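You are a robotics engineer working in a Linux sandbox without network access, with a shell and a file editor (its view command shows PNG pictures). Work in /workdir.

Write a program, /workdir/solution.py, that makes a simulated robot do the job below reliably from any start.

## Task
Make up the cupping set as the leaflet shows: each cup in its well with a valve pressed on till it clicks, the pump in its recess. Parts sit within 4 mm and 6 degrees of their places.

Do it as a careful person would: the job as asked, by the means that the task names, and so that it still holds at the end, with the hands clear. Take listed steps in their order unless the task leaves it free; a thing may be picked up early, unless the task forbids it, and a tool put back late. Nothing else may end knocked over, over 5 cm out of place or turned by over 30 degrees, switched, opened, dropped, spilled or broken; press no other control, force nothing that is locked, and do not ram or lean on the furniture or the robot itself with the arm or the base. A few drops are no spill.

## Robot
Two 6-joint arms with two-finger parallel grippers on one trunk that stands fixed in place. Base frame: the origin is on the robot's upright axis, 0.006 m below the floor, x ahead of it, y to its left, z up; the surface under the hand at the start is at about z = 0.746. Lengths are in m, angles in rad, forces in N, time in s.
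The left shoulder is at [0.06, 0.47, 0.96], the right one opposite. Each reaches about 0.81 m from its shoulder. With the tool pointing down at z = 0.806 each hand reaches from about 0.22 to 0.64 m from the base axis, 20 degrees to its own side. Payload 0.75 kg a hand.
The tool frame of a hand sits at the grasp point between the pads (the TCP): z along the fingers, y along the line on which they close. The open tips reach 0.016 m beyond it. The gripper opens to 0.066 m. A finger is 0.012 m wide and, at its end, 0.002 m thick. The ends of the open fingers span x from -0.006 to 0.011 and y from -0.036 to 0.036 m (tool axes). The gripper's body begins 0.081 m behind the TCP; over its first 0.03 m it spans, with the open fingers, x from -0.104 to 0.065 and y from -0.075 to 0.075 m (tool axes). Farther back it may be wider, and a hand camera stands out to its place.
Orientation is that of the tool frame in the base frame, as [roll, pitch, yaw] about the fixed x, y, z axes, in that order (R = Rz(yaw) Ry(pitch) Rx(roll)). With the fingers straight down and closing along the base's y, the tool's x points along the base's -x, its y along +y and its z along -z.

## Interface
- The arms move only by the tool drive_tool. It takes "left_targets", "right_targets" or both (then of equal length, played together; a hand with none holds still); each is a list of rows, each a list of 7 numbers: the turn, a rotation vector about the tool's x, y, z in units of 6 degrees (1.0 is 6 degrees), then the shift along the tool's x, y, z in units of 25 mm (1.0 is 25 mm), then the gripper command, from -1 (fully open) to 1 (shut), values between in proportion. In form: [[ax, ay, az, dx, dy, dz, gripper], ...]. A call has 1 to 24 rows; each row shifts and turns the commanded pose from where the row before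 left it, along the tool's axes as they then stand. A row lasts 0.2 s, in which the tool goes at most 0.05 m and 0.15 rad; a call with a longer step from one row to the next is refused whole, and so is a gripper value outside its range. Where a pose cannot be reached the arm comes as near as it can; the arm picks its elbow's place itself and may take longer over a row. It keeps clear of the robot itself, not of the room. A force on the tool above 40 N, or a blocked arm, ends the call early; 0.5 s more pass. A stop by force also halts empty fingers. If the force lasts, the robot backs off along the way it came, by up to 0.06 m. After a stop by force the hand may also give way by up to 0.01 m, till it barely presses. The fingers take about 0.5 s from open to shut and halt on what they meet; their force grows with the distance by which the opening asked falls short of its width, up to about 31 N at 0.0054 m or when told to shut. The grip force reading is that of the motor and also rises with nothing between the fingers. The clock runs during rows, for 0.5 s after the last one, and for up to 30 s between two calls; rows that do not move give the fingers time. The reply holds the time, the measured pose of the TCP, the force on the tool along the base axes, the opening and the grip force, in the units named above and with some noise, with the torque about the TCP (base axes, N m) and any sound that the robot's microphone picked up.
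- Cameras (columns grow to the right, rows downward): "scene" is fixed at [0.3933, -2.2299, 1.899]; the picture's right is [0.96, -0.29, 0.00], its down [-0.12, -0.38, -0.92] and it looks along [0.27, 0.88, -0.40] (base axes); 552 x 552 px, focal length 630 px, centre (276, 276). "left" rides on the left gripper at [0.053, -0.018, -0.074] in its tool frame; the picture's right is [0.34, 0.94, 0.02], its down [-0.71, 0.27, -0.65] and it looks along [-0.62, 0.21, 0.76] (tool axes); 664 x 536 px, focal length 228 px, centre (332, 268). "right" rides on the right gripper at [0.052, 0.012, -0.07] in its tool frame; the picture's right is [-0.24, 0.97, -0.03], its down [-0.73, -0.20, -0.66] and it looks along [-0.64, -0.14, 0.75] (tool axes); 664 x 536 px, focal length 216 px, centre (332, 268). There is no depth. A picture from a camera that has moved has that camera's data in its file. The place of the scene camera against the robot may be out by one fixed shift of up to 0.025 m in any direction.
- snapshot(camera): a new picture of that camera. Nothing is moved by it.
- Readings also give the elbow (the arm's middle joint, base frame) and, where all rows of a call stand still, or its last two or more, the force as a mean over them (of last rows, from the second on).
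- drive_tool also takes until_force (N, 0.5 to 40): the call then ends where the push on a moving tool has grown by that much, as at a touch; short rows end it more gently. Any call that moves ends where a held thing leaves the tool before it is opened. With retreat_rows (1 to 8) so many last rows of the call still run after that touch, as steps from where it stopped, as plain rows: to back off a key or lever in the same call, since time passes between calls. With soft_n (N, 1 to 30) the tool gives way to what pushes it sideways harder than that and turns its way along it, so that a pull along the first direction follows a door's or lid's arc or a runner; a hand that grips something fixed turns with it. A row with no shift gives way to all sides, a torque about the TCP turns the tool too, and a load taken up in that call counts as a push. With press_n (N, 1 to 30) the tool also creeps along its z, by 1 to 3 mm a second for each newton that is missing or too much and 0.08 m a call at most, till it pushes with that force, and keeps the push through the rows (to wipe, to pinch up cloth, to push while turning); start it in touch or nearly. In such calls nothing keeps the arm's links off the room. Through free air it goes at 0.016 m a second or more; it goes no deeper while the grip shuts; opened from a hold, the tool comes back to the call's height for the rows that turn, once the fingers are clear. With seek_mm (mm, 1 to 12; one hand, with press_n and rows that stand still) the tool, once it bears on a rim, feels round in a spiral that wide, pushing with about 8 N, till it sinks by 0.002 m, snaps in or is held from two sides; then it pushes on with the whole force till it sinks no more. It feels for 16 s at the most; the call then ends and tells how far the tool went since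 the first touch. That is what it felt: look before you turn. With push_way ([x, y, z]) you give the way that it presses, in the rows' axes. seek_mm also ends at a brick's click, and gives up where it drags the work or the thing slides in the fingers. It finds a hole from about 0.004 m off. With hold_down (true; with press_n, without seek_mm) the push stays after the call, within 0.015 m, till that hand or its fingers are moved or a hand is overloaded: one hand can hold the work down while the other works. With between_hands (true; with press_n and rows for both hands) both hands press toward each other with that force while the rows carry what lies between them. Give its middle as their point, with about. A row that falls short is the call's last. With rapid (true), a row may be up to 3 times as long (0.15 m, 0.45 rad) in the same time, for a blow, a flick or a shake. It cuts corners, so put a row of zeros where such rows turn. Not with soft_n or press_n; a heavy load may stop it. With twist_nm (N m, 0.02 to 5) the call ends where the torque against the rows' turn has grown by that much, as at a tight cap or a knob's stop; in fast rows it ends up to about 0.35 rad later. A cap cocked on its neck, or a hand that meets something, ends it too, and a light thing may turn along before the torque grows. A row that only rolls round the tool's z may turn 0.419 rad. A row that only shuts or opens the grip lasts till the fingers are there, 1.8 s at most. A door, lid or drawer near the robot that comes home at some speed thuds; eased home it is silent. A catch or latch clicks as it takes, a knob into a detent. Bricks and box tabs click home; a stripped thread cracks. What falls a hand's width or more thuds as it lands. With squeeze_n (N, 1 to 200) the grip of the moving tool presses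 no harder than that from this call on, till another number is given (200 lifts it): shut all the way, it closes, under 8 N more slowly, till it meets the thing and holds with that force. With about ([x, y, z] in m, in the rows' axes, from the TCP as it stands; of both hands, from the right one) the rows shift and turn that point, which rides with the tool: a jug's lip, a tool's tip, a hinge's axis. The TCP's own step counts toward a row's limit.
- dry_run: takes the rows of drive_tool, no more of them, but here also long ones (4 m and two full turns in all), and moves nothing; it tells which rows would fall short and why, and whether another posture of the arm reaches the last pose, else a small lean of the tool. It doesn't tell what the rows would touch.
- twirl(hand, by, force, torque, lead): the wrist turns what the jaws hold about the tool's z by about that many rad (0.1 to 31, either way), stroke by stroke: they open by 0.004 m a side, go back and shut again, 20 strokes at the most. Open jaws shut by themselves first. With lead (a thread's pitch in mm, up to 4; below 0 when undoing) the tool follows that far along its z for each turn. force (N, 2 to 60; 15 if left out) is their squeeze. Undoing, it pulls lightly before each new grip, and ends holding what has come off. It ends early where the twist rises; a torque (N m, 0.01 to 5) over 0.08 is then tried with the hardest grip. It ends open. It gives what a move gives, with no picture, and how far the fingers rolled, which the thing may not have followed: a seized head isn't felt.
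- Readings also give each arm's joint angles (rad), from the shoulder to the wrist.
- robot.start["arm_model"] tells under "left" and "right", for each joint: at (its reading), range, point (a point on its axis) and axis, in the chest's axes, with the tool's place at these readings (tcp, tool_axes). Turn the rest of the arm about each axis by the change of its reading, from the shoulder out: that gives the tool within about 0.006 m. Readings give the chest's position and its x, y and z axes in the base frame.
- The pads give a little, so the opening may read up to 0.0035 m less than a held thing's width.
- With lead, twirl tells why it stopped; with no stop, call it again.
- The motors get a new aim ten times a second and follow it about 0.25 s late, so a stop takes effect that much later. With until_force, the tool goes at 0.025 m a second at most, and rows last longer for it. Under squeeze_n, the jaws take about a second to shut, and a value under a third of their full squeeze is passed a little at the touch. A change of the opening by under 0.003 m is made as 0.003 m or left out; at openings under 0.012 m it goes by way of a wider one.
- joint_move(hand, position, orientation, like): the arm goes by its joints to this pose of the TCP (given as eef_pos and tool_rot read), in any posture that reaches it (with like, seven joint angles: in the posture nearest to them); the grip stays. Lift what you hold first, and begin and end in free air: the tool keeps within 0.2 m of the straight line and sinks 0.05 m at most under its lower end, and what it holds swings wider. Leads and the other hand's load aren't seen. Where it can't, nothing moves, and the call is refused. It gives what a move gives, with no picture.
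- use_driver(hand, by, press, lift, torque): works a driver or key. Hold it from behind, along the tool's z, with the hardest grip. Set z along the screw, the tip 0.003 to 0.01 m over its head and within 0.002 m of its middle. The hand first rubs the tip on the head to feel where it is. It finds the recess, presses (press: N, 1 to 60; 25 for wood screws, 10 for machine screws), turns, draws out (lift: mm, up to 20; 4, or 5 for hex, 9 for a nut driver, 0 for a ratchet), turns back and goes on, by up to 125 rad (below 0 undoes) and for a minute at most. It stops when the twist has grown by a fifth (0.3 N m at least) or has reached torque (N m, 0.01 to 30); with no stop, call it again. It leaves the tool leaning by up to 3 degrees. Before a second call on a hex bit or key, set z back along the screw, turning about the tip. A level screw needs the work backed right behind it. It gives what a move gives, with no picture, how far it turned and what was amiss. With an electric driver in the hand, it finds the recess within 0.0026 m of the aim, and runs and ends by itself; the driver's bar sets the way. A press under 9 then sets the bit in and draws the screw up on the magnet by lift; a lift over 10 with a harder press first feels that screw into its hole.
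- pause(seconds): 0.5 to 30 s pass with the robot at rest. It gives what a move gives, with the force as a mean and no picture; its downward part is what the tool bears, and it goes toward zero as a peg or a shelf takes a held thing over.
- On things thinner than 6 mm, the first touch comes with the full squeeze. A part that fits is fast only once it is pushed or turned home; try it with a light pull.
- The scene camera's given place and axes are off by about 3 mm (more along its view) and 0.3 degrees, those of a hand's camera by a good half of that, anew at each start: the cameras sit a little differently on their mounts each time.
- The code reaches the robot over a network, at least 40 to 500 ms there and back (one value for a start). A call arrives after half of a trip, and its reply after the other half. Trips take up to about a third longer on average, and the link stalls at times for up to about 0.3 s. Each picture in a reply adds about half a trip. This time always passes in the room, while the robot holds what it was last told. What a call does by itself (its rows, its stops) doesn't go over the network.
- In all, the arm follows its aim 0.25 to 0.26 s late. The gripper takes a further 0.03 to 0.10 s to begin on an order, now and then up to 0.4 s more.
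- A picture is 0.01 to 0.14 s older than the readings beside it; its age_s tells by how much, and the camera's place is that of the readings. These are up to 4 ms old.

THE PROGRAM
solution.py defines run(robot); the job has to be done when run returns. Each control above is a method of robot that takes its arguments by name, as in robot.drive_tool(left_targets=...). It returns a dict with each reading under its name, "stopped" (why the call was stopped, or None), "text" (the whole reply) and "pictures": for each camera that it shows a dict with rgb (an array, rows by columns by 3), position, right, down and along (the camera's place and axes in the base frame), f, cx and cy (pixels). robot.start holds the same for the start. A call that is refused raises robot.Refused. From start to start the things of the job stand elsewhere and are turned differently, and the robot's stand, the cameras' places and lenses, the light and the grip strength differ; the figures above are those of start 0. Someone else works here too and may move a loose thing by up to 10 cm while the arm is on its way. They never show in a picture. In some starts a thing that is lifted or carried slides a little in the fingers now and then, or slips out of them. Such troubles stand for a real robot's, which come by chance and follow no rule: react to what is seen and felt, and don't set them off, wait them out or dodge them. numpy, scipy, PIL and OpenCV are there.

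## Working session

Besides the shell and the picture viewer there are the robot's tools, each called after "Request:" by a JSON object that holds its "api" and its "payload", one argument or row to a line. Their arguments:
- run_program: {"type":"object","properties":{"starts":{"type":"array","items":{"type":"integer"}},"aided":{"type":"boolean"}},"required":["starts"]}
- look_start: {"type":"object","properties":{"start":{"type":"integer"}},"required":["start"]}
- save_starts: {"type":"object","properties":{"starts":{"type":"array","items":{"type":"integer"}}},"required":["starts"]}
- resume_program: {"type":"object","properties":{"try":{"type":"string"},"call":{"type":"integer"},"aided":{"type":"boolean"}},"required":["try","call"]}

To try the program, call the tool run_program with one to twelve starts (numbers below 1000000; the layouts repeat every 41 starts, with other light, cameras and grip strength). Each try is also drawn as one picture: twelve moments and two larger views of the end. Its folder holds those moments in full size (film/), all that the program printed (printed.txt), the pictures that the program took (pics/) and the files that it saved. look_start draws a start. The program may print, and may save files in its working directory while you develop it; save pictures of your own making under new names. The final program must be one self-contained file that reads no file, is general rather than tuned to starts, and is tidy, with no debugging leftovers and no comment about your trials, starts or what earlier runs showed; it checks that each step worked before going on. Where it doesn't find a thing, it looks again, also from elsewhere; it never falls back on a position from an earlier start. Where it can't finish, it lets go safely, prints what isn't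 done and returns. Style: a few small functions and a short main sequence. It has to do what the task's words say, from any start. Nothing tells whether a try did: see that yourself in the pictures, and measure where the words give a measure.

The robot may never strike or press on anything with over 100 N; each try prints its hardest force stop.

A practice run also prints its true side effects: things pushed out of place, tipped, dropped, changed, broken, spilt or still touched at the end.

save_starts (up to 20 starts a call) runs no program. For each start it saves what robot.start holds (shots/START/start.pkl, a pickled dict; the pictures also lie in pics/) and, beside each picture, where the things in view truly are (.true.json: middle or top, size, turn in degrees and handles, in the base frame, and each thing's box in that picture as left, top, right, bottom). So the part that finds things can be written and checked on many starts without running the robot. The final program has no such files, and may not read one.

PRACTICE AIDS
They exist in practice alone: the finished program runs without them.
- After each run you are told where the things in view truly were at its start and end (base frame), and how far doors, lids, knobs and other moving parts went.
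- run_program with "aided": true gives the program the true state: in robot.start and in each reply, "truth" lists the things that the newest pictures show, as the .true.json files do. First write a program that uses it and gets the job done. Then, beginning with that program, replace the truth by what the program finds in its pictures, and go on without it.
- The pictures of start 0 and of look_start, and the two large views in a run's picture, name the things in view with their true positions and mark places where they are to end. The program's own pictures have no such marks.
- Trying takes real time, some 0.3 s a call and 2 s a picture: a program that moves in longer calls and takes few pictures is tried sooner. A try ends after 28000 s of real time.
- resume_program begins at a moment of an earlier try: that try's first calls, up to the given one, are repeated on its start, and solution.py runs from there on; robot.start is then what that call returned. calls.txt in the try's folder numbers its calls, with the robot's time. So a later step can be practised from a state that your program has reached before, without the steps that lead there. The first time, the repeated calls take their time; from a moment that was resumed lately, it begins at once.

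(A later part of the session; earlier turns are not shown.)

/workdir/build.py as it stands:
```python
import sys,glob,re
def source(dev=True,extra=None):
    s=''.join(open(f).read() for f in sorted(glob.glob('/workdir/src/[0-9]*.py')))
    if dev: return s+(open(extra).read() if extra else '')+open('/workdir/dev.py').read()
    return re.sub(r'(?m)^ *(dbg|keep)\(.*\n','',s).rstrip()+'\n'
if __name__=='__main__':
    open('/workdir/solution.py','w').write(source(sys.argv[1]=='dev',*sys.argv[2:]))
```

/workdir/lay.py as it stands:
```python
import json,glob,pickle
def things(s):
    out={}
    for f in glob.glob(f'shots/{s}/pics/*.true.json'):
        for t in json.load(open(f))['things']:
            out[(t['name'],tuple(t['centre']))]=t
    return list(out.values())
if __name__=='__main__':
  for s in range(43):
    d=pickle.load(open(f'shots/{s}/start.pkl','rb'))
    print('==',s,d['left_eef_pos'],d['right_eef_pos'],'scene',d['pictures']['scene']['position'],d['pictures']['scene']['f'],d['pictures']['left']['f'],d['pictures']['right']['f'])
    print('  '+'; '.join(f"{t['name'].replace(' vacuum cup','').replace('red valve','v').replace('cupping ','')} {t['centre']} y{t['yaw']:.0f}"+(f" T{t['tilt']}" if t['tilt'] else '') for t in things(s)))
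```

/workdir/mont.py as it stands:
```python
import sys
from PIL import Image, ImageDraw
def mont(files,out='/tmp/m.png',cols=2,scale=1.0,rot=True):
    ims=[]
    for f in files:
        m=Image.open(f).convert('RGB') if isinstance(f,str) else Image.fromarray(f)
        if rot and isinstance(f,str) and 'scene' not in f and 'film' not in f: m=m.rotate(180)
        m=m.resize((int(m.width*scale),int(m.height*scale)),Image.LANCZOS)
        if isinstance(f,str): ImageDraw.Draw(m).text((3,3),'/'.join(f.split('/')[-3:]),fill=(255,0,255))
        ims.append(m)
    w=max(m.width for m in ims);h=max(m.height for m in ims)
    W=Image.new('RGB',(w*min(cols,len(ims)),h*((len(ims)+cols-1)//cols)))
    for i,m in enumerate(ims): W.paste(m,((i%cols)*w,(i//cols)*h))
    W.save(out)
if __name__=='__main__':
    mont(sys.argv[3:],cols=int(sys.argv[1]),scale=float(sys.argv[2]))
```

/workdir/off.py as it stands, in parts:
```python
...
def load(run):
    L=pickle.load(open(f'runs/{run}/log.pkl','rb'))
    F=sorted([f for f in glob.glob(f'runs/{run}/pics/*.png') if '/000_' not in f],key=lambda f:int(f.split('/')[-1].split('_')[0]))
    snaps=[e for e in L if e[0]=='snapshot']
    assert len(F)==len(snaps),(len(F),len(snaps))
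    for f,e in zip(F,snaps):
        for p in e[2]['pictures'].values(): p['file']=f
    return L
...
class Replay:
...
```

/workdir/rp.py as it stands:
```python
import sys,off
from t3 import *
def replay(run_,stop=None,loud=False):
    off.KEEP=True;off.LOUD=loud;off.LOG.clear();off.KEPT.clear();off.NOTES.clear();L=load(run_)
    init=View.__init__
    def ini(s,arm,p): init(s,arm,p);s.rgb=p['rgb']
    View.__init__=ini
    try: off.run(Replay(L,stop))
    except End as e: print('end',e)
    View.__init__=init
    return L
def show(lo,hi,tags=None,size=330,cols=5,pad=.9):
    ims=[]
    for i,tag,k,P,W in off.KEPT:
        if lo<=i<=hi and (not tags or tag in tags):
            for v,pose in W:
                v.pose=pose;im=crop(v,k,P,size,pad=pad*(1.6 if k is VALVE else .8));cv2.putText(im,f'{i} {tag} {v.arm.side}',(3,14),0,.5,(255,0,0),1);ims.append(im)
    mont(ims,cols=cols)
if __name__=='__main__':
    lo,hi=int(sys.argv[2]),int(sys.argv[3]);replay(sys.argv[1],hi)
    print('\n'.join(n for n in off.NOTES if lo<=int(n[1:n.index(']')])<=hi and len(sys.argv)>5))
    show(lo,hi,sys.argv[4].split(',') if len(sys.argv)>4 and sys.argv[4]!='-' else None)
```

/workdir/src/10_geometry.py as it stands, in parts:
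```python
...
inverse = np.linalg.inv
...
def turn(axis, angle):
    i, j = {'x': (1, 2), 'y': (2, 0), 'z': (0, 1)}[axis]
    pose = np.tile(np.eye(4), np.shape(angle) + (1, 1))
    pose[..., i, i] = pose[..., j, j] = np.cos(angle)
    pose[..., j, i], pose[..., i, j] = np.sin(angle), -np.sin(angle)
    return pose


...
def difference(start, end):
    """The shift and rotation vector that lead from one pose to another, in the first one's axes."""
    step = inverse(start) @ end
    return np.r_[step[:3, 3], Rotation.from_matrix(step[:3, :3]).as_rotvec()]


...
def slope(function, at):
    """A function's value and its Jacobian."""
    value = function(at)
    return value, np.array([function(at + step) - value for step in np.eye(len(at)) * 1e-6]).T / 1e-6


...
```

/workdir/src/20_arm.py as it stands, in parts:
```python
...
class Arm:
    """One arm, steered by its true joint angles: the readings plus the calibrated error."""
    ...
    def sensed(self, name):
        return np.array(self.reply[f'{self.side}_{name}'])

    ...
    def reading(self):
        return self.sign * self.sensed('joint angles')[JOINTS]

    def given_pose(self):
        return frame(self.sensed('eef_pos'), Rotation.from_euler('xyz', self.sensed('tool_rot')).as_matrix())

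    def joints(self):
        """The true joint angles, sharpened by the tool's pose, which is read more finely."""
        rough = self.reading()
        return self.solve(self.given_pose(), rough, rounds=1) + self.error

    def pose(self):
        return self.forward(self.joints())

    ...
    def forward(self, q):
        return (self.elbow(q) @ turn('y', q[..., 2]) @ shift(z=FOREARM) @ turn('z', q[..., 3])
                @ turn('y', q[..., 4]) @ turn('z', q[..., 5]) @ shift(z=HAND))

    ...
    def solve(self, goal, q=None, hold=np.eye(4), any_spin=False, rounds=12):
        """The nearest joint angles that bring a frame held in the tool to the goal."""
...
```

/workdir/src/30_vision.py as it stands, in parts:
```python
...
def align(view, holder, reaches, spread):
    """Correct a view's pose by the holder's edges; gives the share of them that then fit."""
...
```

View /tmp/m.png

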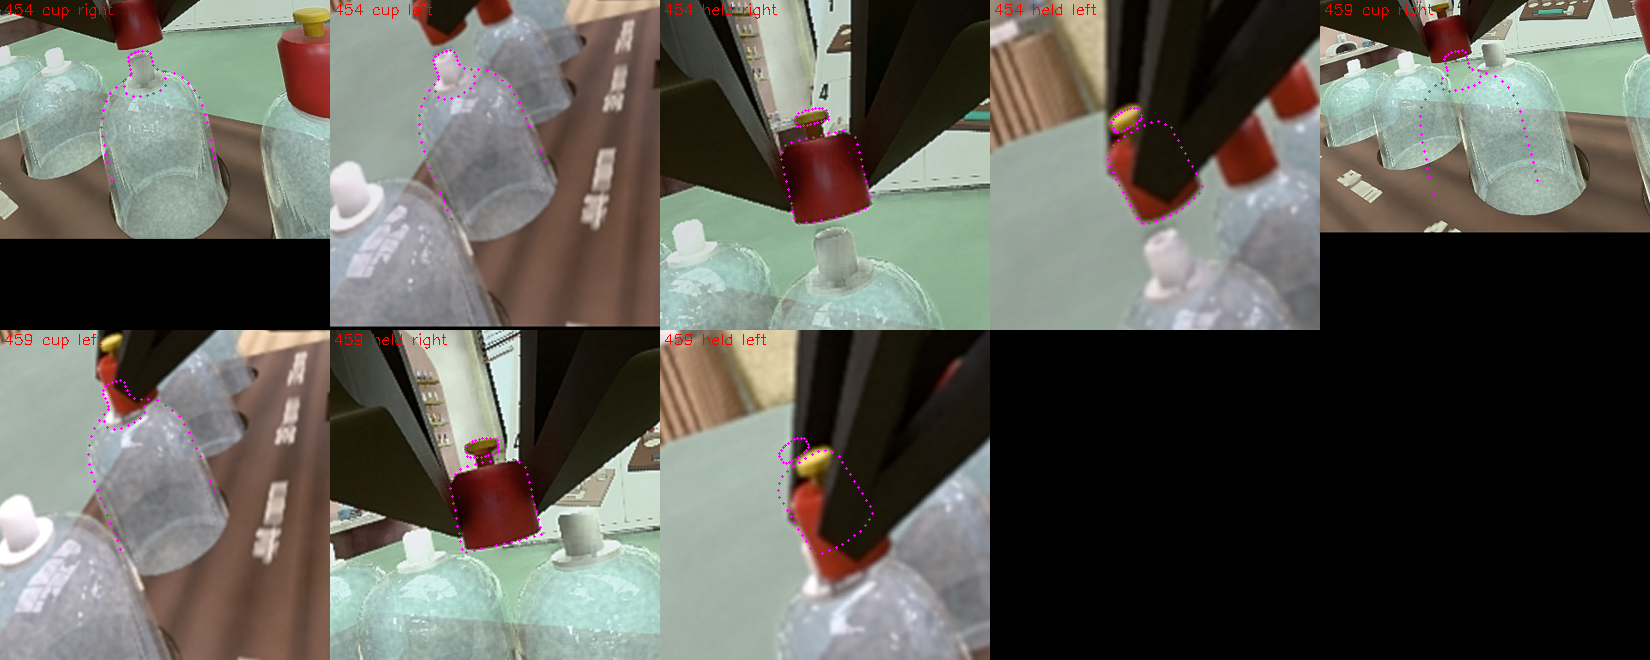

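```bash
cd /workdir && cat > t10.py <<'E'
import sys,off
from rp import *
old=off.register
rows=[]
def reg(bench,views):
    for v in views:
        a=v.arm;rough=v.pose
        best=(0,None)
        for d in (0,-.02,.02):
            v.pose=a.base@turn('z',d)@inverse(a.base)@rough
            s=align(v,bench.holder,(10,6,4,3,2,2),(0.004,0.01))
            if s>best[0]: best=(s,v.pose)
        q=a.joints();dq=a.solve(best[1]@inverse(a.mount),q)-q
        v.pose=rough
        _,J=slope(lambda q: a.forward(q)[:3,3],q)
        rows.append((len(off.LOG)-1,a.side,best[0],q,dq,a.command-a.reading(),a.sensed('force'),a.sensed('moment'),a.part is not None,(best[1]@inverse(rough)@a.pose()-a.pose())[:3,3]))
    return old(bench,views)
off.register=reg
replay(sys.argv[1])
pickle.dump(rows,open(f'/tmp/rows_{sys.argv[1]}.pkl','wb'))
for r in rows:
    if r[8] and abs(r[4][0])>0.0025 or (r[8] and len(sys.argv)>2 and int(sys.argv[2])<r[0]<int(sys.argv[3])): print(r[0],r[1][0],round(r[2],2),r[3].round(2).tolist(),'dq',(r[4]*1000).round(),'lag',(r[5]*1000).round(),'F',r[6],'tcp',r[9]*1000)
E
python3 t10.py 012_start12 350 515 | sed 's/  */ /g' & python3 t10.py 012_start3 | sed 's/  */ /g' > /tmp/o3.txt; wait; cat /tmp/o3.txt
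```

```text
Trying again: the broad cup does not go in.
Trying again: the valve on the medium cup does not go in.
Trying again: the valve is not where it was expected.
Trying again: there is no way to grip the valve.
Trying again: there is no way to grip the valve.
Trying again: there is no way to grip the valve.
Trying again: there is no way to grip the valve.
Not in place: the valve on the medium cup
cpu 83 calls 764
135 r 0.72 [0.71, 0.91, 1.01, -0.0, 0.78, -0.0] dq [ -3. 6. -13. 12. 16. -9.] lag [ 1. -60. 12. 1. -17. -7.] F [ 4.2 3.7 -2.6] tcp [0.3 0.1 0.1]
199 l 0.83 [-0.63, 0.78, 1.25, 0.0, 0.71, 0.0] dq [-3. 3. -5. 6. 3. -6.] lag [ -3. -27. 4. -1. -13. 6.] F [ 3. -2.3 -0.6] tcp [ 0.1 -0.8 0.2]
254 l 0.55 [-0.53, 0.7, 1.43, -0.0, 0.67, -0.01] dq [-3. 3. -6. 8. 5. -9.] lag [ -2. -45. 1. 2. -12. -2.] F [ 2.5 -1.3 -2.5] tcp [ 0.2 -0.8 0. ]
274 l 0.45 [-0.53, 0.71, 1.46, 0.0, 0.59, 0.01] dq [ -3. 2. -6. 10. 6. -11.] lag [ -3. -3. 4. -7. -12. 3.] F [1.2 0.4 3.7] tcp [-0. -0.6 0.2]
284 l 0.43 [-0.53, 0.68, 1.53, 0.0, 0.49, 0.05] dq [ -3. 2. -3. 8. 3. -10.] lag [ 2. -3. 2. -1. -14. 4.] F [-0.1 0.5 2.6] tcp [ 0. -1.1 0.1]
287 l 0.64 [-0.53, 0.65, 1.53, 0.0, 0.53, 0.05] dq [ -3. 2. -2. 8. -2. -11.] lag [ 2. -44. -10. -5. -2. 4.] F [ 0. -0.1 -1.8] tcp [ 0.1 -0.8 -0. ]
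292 l 0.47 [-0.53, 0.68, 1.54, -0.01, 0.48, 0.05] dq [ -3. 2. -4. 11. 4. -13.] lag [ -3. -3. 3. 11. -15. -9.] F [ 1.4 -0.4 0.4] tcp [ 0.2 -0.8 0.1]
323 l 0.52 [-0.53, 0.74, 1.31, -0.0, 0.84, -0.1] dq [-3. 1. -2. 6. 1. -7.] lag [ 1. -6. -11. -3. -2. -3.] F [-4.3 2.2 0.6] tcp [-0.2 -0.8 0.2]
330 l 0.39 [-0.53, 0.72, 1.43, -0.0, 0.64, -0.0] dq [ -3. 4. -7. 7. 7. -10.] lag [ -4. -8. 6. 2. -12. -11.] F [1.2 1.1 1.4] tcp [ 0.2 -0.6 0. ]
355 r 0.64 [0.77, 0.94, 0.87, -0.0, 0.79, 0.01] dq [ -2. 2. -4. 11. 2. -10.] lag [ 1. -52. 6. 0. -11. 2.] F [ 6. 5.4 -1.5] tcp [-0.2 0.6 -0.3]
361 r 0.64 [0.77, 0.95, 0.85, -0.01, 0.8, 0.01] dq [-1. 3. -7. 9. 5. -9.] lag [ -1. -11. -1. 4. -5. -3.] F [-0.8 -0.7 -0.1] tcp [0.1 0.9 0. ]
364 r 0.62 [0.77, 0.95, 0.85, -0.01, 0.8, 0.01] dq [ -2. 6. -11. 11. 8. -11.] lag [ -1. -52. -7. 2. -2. -1.] F [ 4. 4. -0.5] tcp [ 0.1 0.7 -0.4]
371 r 0.63 [0.77, 0.97, 0.85, -0.0, 0.79, 0.0] dq [ -2. 5. -10. 11. 8. -11.] lag [ 1. -12. -1. -2. -8. 3.] F [-1.1 -2.3 1.3] tcp [ 0. 0.7 -0.1]
406 r 0.68 [0.71, 0.69, 1.62, -0.01, -0.19, 0.0] dq [ -3. 1. -6. -43. 11. 45.] lag [ -2. -5. -15. 5. 6. -2.] F [-3.5 -1.9 0.9] tcp [0.7 0.2 0.5]
411 r 0.54 [0.71, 0.73, 1.64, 0.01, -0.34, 0.01] dq [ -1. -1. -3. -18. 10. 21.] lag [ -0. -6. -3. -13. -6. 12.] F [1.1 1. 1.3] tcp [-0.2 0.3 0.5]
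418 r 0.59 [0.71, 0.75, 1.64, -0.01, -0.36, -0.02] dq [ -3. -1. -5. -26. 11. 28.] lag [ 0. -7. -0. 5. -9. 2.] F [0.2 0.4 2. ] tcp [0.3 0.7 0.4]
454 r 0.72 [0.82, 0.93, 1.06, 0.01, 0.27, -0.03] dq [ -1. 3. -6. 37. 6. -36.] lag [ -1. -4. -21. -15. 1. 17.] F [-2.9 -3.8 -0.2] tcp [-0.6 1.3 0.1]
459 r 0.76 [0.83, 0.93, 1.13, 0.06, 0.09, -0.07] dq [ 23. 3. -2. 74. 3. -70.] lag [ -3. -53. -1. -63. -9. 68.] F [ 3.4 3.9 -2.8] tcp [-13.2 11.6 -1.2]
464 r 0.69 [0.82, 0.94, 1.21, -0.02, -0.15, -0.02] dq [ -4. 8. -12. -99. 1. 97.] lag [ -1. -52. -2. 23. -4. -27.] F [ 3.7 4.9 -3.4] tcp [ 1.3 1.4 -0.6]
469 r 0.7 [0.82, 0.93, 1.1, 0.05, 0.14, -0.12] dq [ 1. 3. -6. 80. 5. -77.] lag [ 0. -51. 3. -49. -9. 49.] F [ 3.4 4.2 -2.5] tcp [-2.3 2.9 0.4]
475 r 0.72 [0.82, 0.95, 1.07, 0.03, 0.17, -0.04] dq [ 2. 1. -2. 36. 3. -33.] lag [ 2. -8. -7. -31. -8. 30.] F [-2.1 -2.2 1.4] tcp [-1.8 1.8 0.7]
478 r 0.71 [0.82, 0.94, 1.08, -0.0, 0.18, -0.0] dq [ -2. 7. -7. 97. -4. -97.] lag [ -0. -51. -12. 2. 1. -3.] F [ 1.1 2.2 -1.6] tcp [-0.5 2.3 -0.6]
485 r 0.67 [0.82, 0.95, 1.1, 0.02, 0.12, -0.02] dq [ 9. 4. -6. 98. 1. -99.] lag [ 3. -4. -9. -22. -13. 20.] F [-1.3 -2.4 1.9] tcp [-5.7 6.5 -0.6]
488 r 0.71 [0.83, 0.94, 1.1, 0.01, 0.15, -0.02] dq [ 1. 2. -3. 75. 0. -72.] lag [ -3. -53. -4. -1. -5. 6.] F [ 3.7 5.6 -1.6] tcp [-1.5 2.5 0.2]
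495 r 0.67 [0.82, 0.95, 1.09, 0.02, 0.12, -0.04] dq [ 10. 0. 1. 43. -1. -39.] lag [ 6. -0. 4. -15. -11. 24.] F [-0.9 -2.7 4.9] tcp [-6. 5.6 -0. ]
498 r 0.71 [0.83, 0.94, 1.1, 0.02, 0.14, -0.03] dq [ -1. 5. -8. 118. 2. -116.] lag [ -3. -54. 2. -15. -10. 17.] F [ 1.9 3.9 -2.4] tcp [-0.9 2.3 -0.2]
505 r 0.73 [0.83, 0.95, 1.12, 0.05, 0.08, -0.07] dq [ 24. 1. -2. 42. 6. -38.] lag [ -4. -5. -10. -45. -7. 46.] F [-2.6 -3.4 2.8] tcp [-13.9 12. -1. ]
508 r 0.73 [0.83, 0.92, 1.13, 0.07, 0.11, -0.03] dq [ 14. 3. -4. 68. 2. -64.] lag [ -4. -56. 2. -8. -4. 8.] F [ 3.4 4.4 -2.3] tcp [-8.6 8.3 -0.6]
513 r 0.71 [0.81, 0.93, 1.14, 0.11, 0.06, -0.14] dq [29. 3. -3. 3. 1. 3.] lag [ 1. -51. -9. -39. -6. 33.] F [ 0.9 1.2 -1.2] tcp [-14.9 13.8 -1.1]
668 l 0.61 [-0.53, 0.51, 1.94, -0.0, -0.25, -0.0] dq [ 3. 2. -10. 41. 10. -39.] lag [ 3. -1. -16. -4. -2. 3.] F [-3.4 1.7 1. ] tcp [ 1. -1.3 0.6]
749 l 0.39 [-0.79, 0.95, 0.89, -0.02, 1.27, 0.78] dq [ 4. -16. 28. -10. -20. 12.] lag [ 2. -9. -5. -3. -0. 2.] F [ 1. -1.8 0.6] tcp [-0.8 1.2 0.9]
756 l 0.43 [-0.79, 0.99, 0.88, -0.01, 1.26, 0.78] dq [-3. -7. 14. 8. -7. -4.] lag [-4. -9. -3. -2. -8. -2.] F [-0.9 2.7 2.6] tcp [-1.4 0.9 0.4]
Trying again: the pump does not go in.
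Trying again: stopped in row 7 (right hand): the held thing left the tool; the commanded pose is now the measured one.
Trying again: the pump is not in place.
The set is made up.
cpu 78 calls 685
81 l 0.75 [-0.72, 1.09, 0.96, 0.01, 0.22, -0.02] dq [ 4. 6. -9. -40. -0. 47.] lag [ -1. -12. -5. -12. -10. 15.] F [-1.9 1.9 1.3] tcp [ 1.6 0. -0.3]
167 r 0.72 [0.66, 0.88, 1.26, -0.01, 0.24, -0.08] dq [ -3. 4. -11. 25. 11. -25.] lag [ -3. -51. -6. 8. 2. -6.] F [ 4.8 2.8 -2.2] tcp [1. 0.3 0.1]
174 r 0.74 [0.66, 0.94, 1.13, -0.01, 0.4, -0.08] dq [ -3. 6. -14. 18. 13. -19.] lag [ 1. -3. -14. 6. -6. -10.] F [-8.3 -6.4 4.4] tcp [0.9 0.5 0.1]
317 r 0.66 [0.72, 1.01, 0.9, -0.0, 0.47, -0.01] dq [ -4. 3. -1. 26. 2. -24.] lag [ -1. -39. -4. 1. -3. 0.] F [ 4.5 3.6 -0.9] tcp [ 0.6 -0.1 -0.3]
324 r 0.52 [0.72, 1.04, 0.86, -0.01, 0.48, 0.03] dq [ -3. 2. -5. 15. 3. -16.] lag [ -2. -3. -8. 8. -11. -8.] F [-2.1 -1.8 2.7] tcp [0.3 0.1 0.1]
558 r 0.51 [0.72, 1.05, 0.77, 0.14, 1.15, -0.77] dq [ 4. 5. -7. -13. 7. 8.] lag [ 3. -41. -17. -0. 1. 1.] F [ 6.2 5.2 -1.2] tcp [-0.5 0. -0.6]
563 r 0.54 [0.72, 1.09, 0.71, 0.15, 1.19, -0.76] dq [ 3. 4. -8. -12. 6. 8.] lag [ -1. -45. -20. 0. 5. 0.] F [ 6.6 6. -1.3] tcp [-0.5 -0.4 -0.5]
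612 r 0.45 [0.71, 1.06, 0.72, 0.18, 1.19, -0.79] dq [ 6. 11. -21. -17. 16. 16.] lag [ -5. -11. 4. 11. -12. -9.] F [1. 0.1 0.2] tcp [-0.3 0.9 -0.6]
622 r 0.46 [0.72, 1.03, 0.79, 0.15, 1.12, -0.78] dq [ 7. 5. -9. -19. 7. 12.] lag [ 2. -58. -4. -1. -1. 9.] F [ 2.8 3.2 -4. ] tcp [-0.8 0.3 -1.1]
644 r 0.39 [0.63, 1.02, 0.93, 0.47, 1.0, -1.02] dq [ 3. -3. 5. -6. -4. 4.] lag [ 1. -2. -7. 2. -8. -8.] F [-1.6 -3.4 3. ] tcp [-0.7 -0.1 -0.2]
677 r 0.44 [0.68, 1.03, 0.88, 0.32, 1.0, -0.9] dq [ 3. -0. 1. -7. -4. 9.] lag [ 1. -4. -12. 5. 7. -5.] F [ 1. 1.4 -0.2] tcp [-0.5 0.3 -0.5]
```

```bash
cd /workdir && cat > t11.py <<'E'
from off import *
L=pickle.load(open('runs/012_start12/log.pkl','rb'))
R=Replay(L);a=Arm(R,'right')
for i in (452,455,456,457,460,461,462,467,483,503,506,511):
    if L[i][0]!='drive_tool': continue
    a.reply=L[i][2]
    print(i,a.sensed('joint angles').tolist(),a.sensed('elbow').tolist(),difference(a.forward(a.reading()),a.given_pose())*1000, a.reply['chest axes'][0],a.reply['chest position'])
for i in (453,458,463,504,512):
    print(i,[ (t['centre']) for t in L[i][2]['truth'] if 'valve' in t['name'] and t['centre'][2]>.81 and abs(t['centre'][1]-.05)<.03], L[i-1][2].get('right_eef_pos'))
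print(L[457][2]['text'])
E
python3 t11.py
```

```text
455 [0.853, 0.942, 0.0, 1.121, -0.017, 0.07, 0.005] [0.2419, -0.2609, 1.0879] [-0.4  0.4 -0.  -0.2 -0.5  1.5] [1.0, 0.0, 0.0] [0.0002, -0.0001, 0.9598]
456 [0.855, 0.942, 0.0, 1.122, -0.066, 0.063, 0.023] [0.2419, -0.2601, 1.088] [-0.6  0.4 -0.1 -0.7 -3.  -0.6] [1.0, 0.0, 0.0] [0.0002, -0.0001, 0.9598]
457 [0.855, 0.942, 0.0, 1.126, -0.01, 0.059, 0.014] [0.2419, -0.2601, 1.088] [-0.2  0.4 -0.3 -0.  -1.4  0.4] [1.0, 0.0, 0.0] [0.0002, -0.0001, 0.9598]
460 [0.86, 0.946, 0.0, 1.211, -0.08, -0.183, -0.01] [0.2408, -0.2589, 1.0871] [-0.6  0.1 -0.3 -1.1 -2.  -0.6] [1.0, 0.0, 0.0] [0.0002, -0.0001, 0.9598]
461 [0.855, 0.949, 0.0, 1.201, -0.073, -0.187, 0.086] [0.243, -0.2601, 1.0859] [-0.1 -0.7 -0.4  0.4 -0.4  0.4] [1.0, 0.0, 0.0] [0.0002, -0.0001, 0.9598]
462 [0.853, 0.948, 0.0, 1.21, -0.096, -0.18, 0.066] [0.2431, -0.26, 1.0869] [-0.3  0.2 -0.1 -0.2 -1.6  1.3] [1.0, 0.0, 0.0] [0.0002, -0.0001, 0.9598]
467 [0.853, 0.942, 0.0, 1.098, -0.024, 0.106, -0.037] [0.2421, -0.2609, 1.0882] [ 0.   0.9 -0.3 -1.4 -0.4 -0.5] [1.0, 0.0, 0.0] [0.0002, -0.0001, 0.9598]
483 [0.853, 0.963, 0.0, 1.091, -0.051, 0.089, 0.059] [0.244, -0.2592, 1.082] [-0.2 -0.1 -0.2  1.5 -1.3  1.2] [1.0, 0.0, 0.0] [0.0002, -0.0001, 0.9598]
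503 [0.857, 0.96, 0.0, 1.121, -0.028, 0.047, 0.016] [0.2431, -0.2578, 1.0828] [-0.4 -0.2  0.1  0.1 -2.5  0.1] [1.0, 0.0, 0.0] [0.0002, -0.0001, 0.9598]
506 [0.857, 0.934, 0.0, 1.124, 0.002, 0.073, 0.049] [0.2412, -0.261, 1.0909] [-0.8 -0.2 -0.5  0.9 -1.6  1.3] [1.0, 0.0, 0.0] [0.0002, -0.0001, 0.9598]
511 [0.843, 0.935, 0.0, 1.138, 0.033, 0.024, -0.056] [0.244, -0.2631, 1.09] [-0.3 -0.3 -0.2 -0.3 -0.8  1.1] [1.0, 0.0, 0.0] [0.0002, -0.0001, 0.9598]
453 [[0.543, 0.051, 0.837]] None
458 [[0.531, 0.066, 0.829]] [0.5263, 0.0666, 0.84]
463 [[0.548, 0.055, 0.833]] [0.5253, 0.0684, 0.8414]
504 [[0.531, 0.067, 0.821]] [0.5262, 0.0676, 0.8314]
512 [[0.538, 0.063, 0.835]] [0.5341, 0.0619, 0.8458]
time_s: 813.4
left_eef_pos: [0.4742, 0.1282, 0.8813]
left_tool_rot: [2.215, 0.705, 1.232]
left_force: [1.4, -2.0, 1.2]
left_moment: [0.09, 0.06, 0.06]
left_opening: 0.0645
left_grasp_force: 0.0
left_joint angles: [0.641, 0.421, 0.0, 2.061, -0.312, -0.449, -0.543]
left_elbow: [0.2022, 0.3639, 1.21]
right_eef_pos: [0.5263, 0.0666, 0.84]
right_tool_rot: [3.135, 1.016, -2.295]
right_force: [3.4, 3.9, -2.8]
right_moment: [-0.05, 0.03, -0.02]
right_opening: 0.0156
right_grasp_force: 32.7
right_joint angles: [0.855, 0.942, 0.0, 1.126, -0.01, 0.059, 0.014]
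right_elbow: [0.2419, -0.2601, 1.088]
right joints allow a turn about the tool's z of: [3.316, -3.316]
chest position: [0.0002, -0.0001, 0.9598]
chest axes: [[1.0, 0.0, 0.0], [0.0, 1.0, 0.0], [0.0, 0.0, 1.0]]
```

```bash
cd /workdir && cat t5.py; cat lay.py | head -30; awk -F'[][]' '$2>=212 && $2<=247' runs/012_start3/notes.txt | grep -v register | cut -c1-120; python3 rp.py 012_start3 607 649 held,refine
```

```text
from off import *
import sys
SEATS=[shift(*w[:2],-DEPTH) for w in WELLS];PSEAT=shift(-.0925,-.044,.008)@turn('y',np.pi/2)
def mock(s,rng):
    class R: start=pickle.load(open(f'shots/{s}/start.pkl','rb'))
    b=Bench(R);T=lay.things(s);H=[t for t in T if 'holder' in t['name']][0];b.holder=shift(*H['centre'])@shift(z=.011)@turn('z',np.radians(H['yaw']))
    bare=MAP[...,0]>.2
    for t in T:
        if 'board' in t['name'] or 'holder' in t['name']:
            loc=carry(inverse(shift(*t['centre'])@turn('z',np.radians(t['yaw']))),MAP);bare&=(abs(loc[...,:2])>np.array(t['size'][:2])/2).any(-1);continue
        p=[p for p in b.parts if p.kind.name.split()[0] in t['name'] and p.pose is None]
        if not p: continue
        p=p[0];k=p.kind
        if k is PUMP: p.pose=shift(*t['centre'])@turn('z',np.radians(t['yaw']))@turn('y',np.pi/2)@shift(z=-.0935)
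        else: p.pose=shift(*t['centre'])@turn('z',rng.uniform(0,6.28))@turn('y',np.radians(t['tilt']))@shift(z=-k.height/2)
    b.room=ndimage.distance_transform_edt(bare)*CELL
    return b
if __name__=='__main__':
  for s in map(int,sys.argv[1:]):
    b=mock(s,np.random.default_rng(s));t0=time.time();out=[]
    order=sorted(range(5),key=lambda i:-min(length(carry(b.holder,SEATS[i][:3,3])-a.base[:3,3]) for a in b.arms))
    for p,g in [(b.parts[i],SEATS[i]) for i in order]+[(b.parts[5+i],SEATS[i]@shift(z=.0546)) for i in order]+[(b.parts[10],PSEAT)]:
        if p.pose is not None:
            pl=plan_move(b,p,b.holder@g);d=length((p.middle()-b.nearest(p.middle()).base[:3,3])[:2])
            out.append(f"{p.kind.name[:2]}{'' if p.pose[2,2]>.7 else '_'} {pl.arm.side[0]}{'' if pl.final else '*'}{'E' if abs(pl.width-.0227)<1e-4 else ''} {pl.cost:.1f} t{np.degrees(np.arccos(-pl.place[2,2]))*-np.sign(pl.place[2,0]):.0f}"+(f' d{d:.2f}' if pl.cost>4 else ''))
        p.pose=b.holder@g
    print(s,round(time.time()-t0),' | '.join(out),flush=True)
import json,glob,pickle
def things(s):
    out={}
    for f in glob.glob(f'shots/{s}/pics/*.true.json'):
        for t in json.load(open(f))['things']:
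            out[(t['name'],tuple(t['centre']))]=t
    return list(out.values())
if __name__=='__main__':
  for s in range(43):
    d=pickle.load(open(f'shots/{s}/start.pkl','rb'))
    print('==',s,d['left_eef_pos'],d['right_eef_pos'],'scene',d['pictures']['scene']['position'],d['pictures']['scene']['f'],d['pictures']['left']['f'],d['pictures']['right']['f'])
    print('  '+'; '.join(f"{t['name'].replace(' vacuum cup','').replace('red valve','v').replace('cupping ','')} {t['centre']} y{t['yaw']:.0f}"+(f" T{t['tilt']}" if t['tilt'] else '') for t in things(s)))
[213] held [(0.73)] 1 [-1. -0.4 2.9] [ 4. 1.1 -0.2] 0.0365
[218] held [(0.67), (0.77)] 1 [ 0.3 -0.1 -1.3] [ 1.7 1. -0.1] 0.0365
[220] above [ 0.1 -0.4 14.2] [0.59, 0.87, 1.17, -0.01, 0.63, -0.05]
[221] entered [ 0.3 1.7 10.7] [-4. -3.6 2.7]
[222] lowered [2.7 1.1 9.1] [-8. -4.1 8.5]
[224] held [(0.57), (0.31)] 6 [-0.6 0.5 0.8] [-1. -1. -0.] 0.0365
[224] offset [ 1.9 10.2 2. ]
[224] CAUGHT
[227] held [(0.71), (0.78)] 1 [ 0.2 -0.6 -0. ] [-0.2 0.5 0. ] 0.0365
[230] above [ 0.8 0.5 15.6] [0.59, 0.89, 1.13, -0.0, 0.67, -0.05]
[231] entered [ 1.7 0.4 11.2] [-2. -1.1 1.2]
[232] lowered [ 3.1 1.5 11.1] [-7.8 -4.5 10.8]
[234] held [(0.61), (0.78)] 1 [-2. -0.6 0.8] [0.9 1. 0. ] 0.0365
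[234] offset [ 1.2 11.9 0.5]
[234] CAUGHT
[237] held [(0.71), (0.9)] 1 [ 0.7 -0.1 -0. ] [-0.7 -0. -0. ] 0.0365
[238] above [-0.4 -0.1 15.1] [0.59, 0.89, 1.14, -0.01, 0.65, -0.02]
[239] entered [-2. -1.1 0.4] [-1.3 -1.1 2.2]
[240] lowered [-0.5 -0.5 -0.4] [-3.5 -3.5 6.1]
[242] held [(0.69), (0.52)] 1 [-3.2 0. 0.7] [ 4.4 0.7 -0.2] 0.0365
[242] offset [3.8 0.2 4.6]
[247] refine small cup [0.66, 0.62] [-1.5 1.1 0.7] [0.02, -0.03, 1.0]
[247] CONFIRM the small cup [0.9 0.7 0. ]
Trying again: the pump does not go in.
Trying again: stopped in row 7 (right hand): the held thing left the tool; the commanded pose is now the measured one.
Trying again: the pump is not in place.
cpu 65 calls 650
end 650
```

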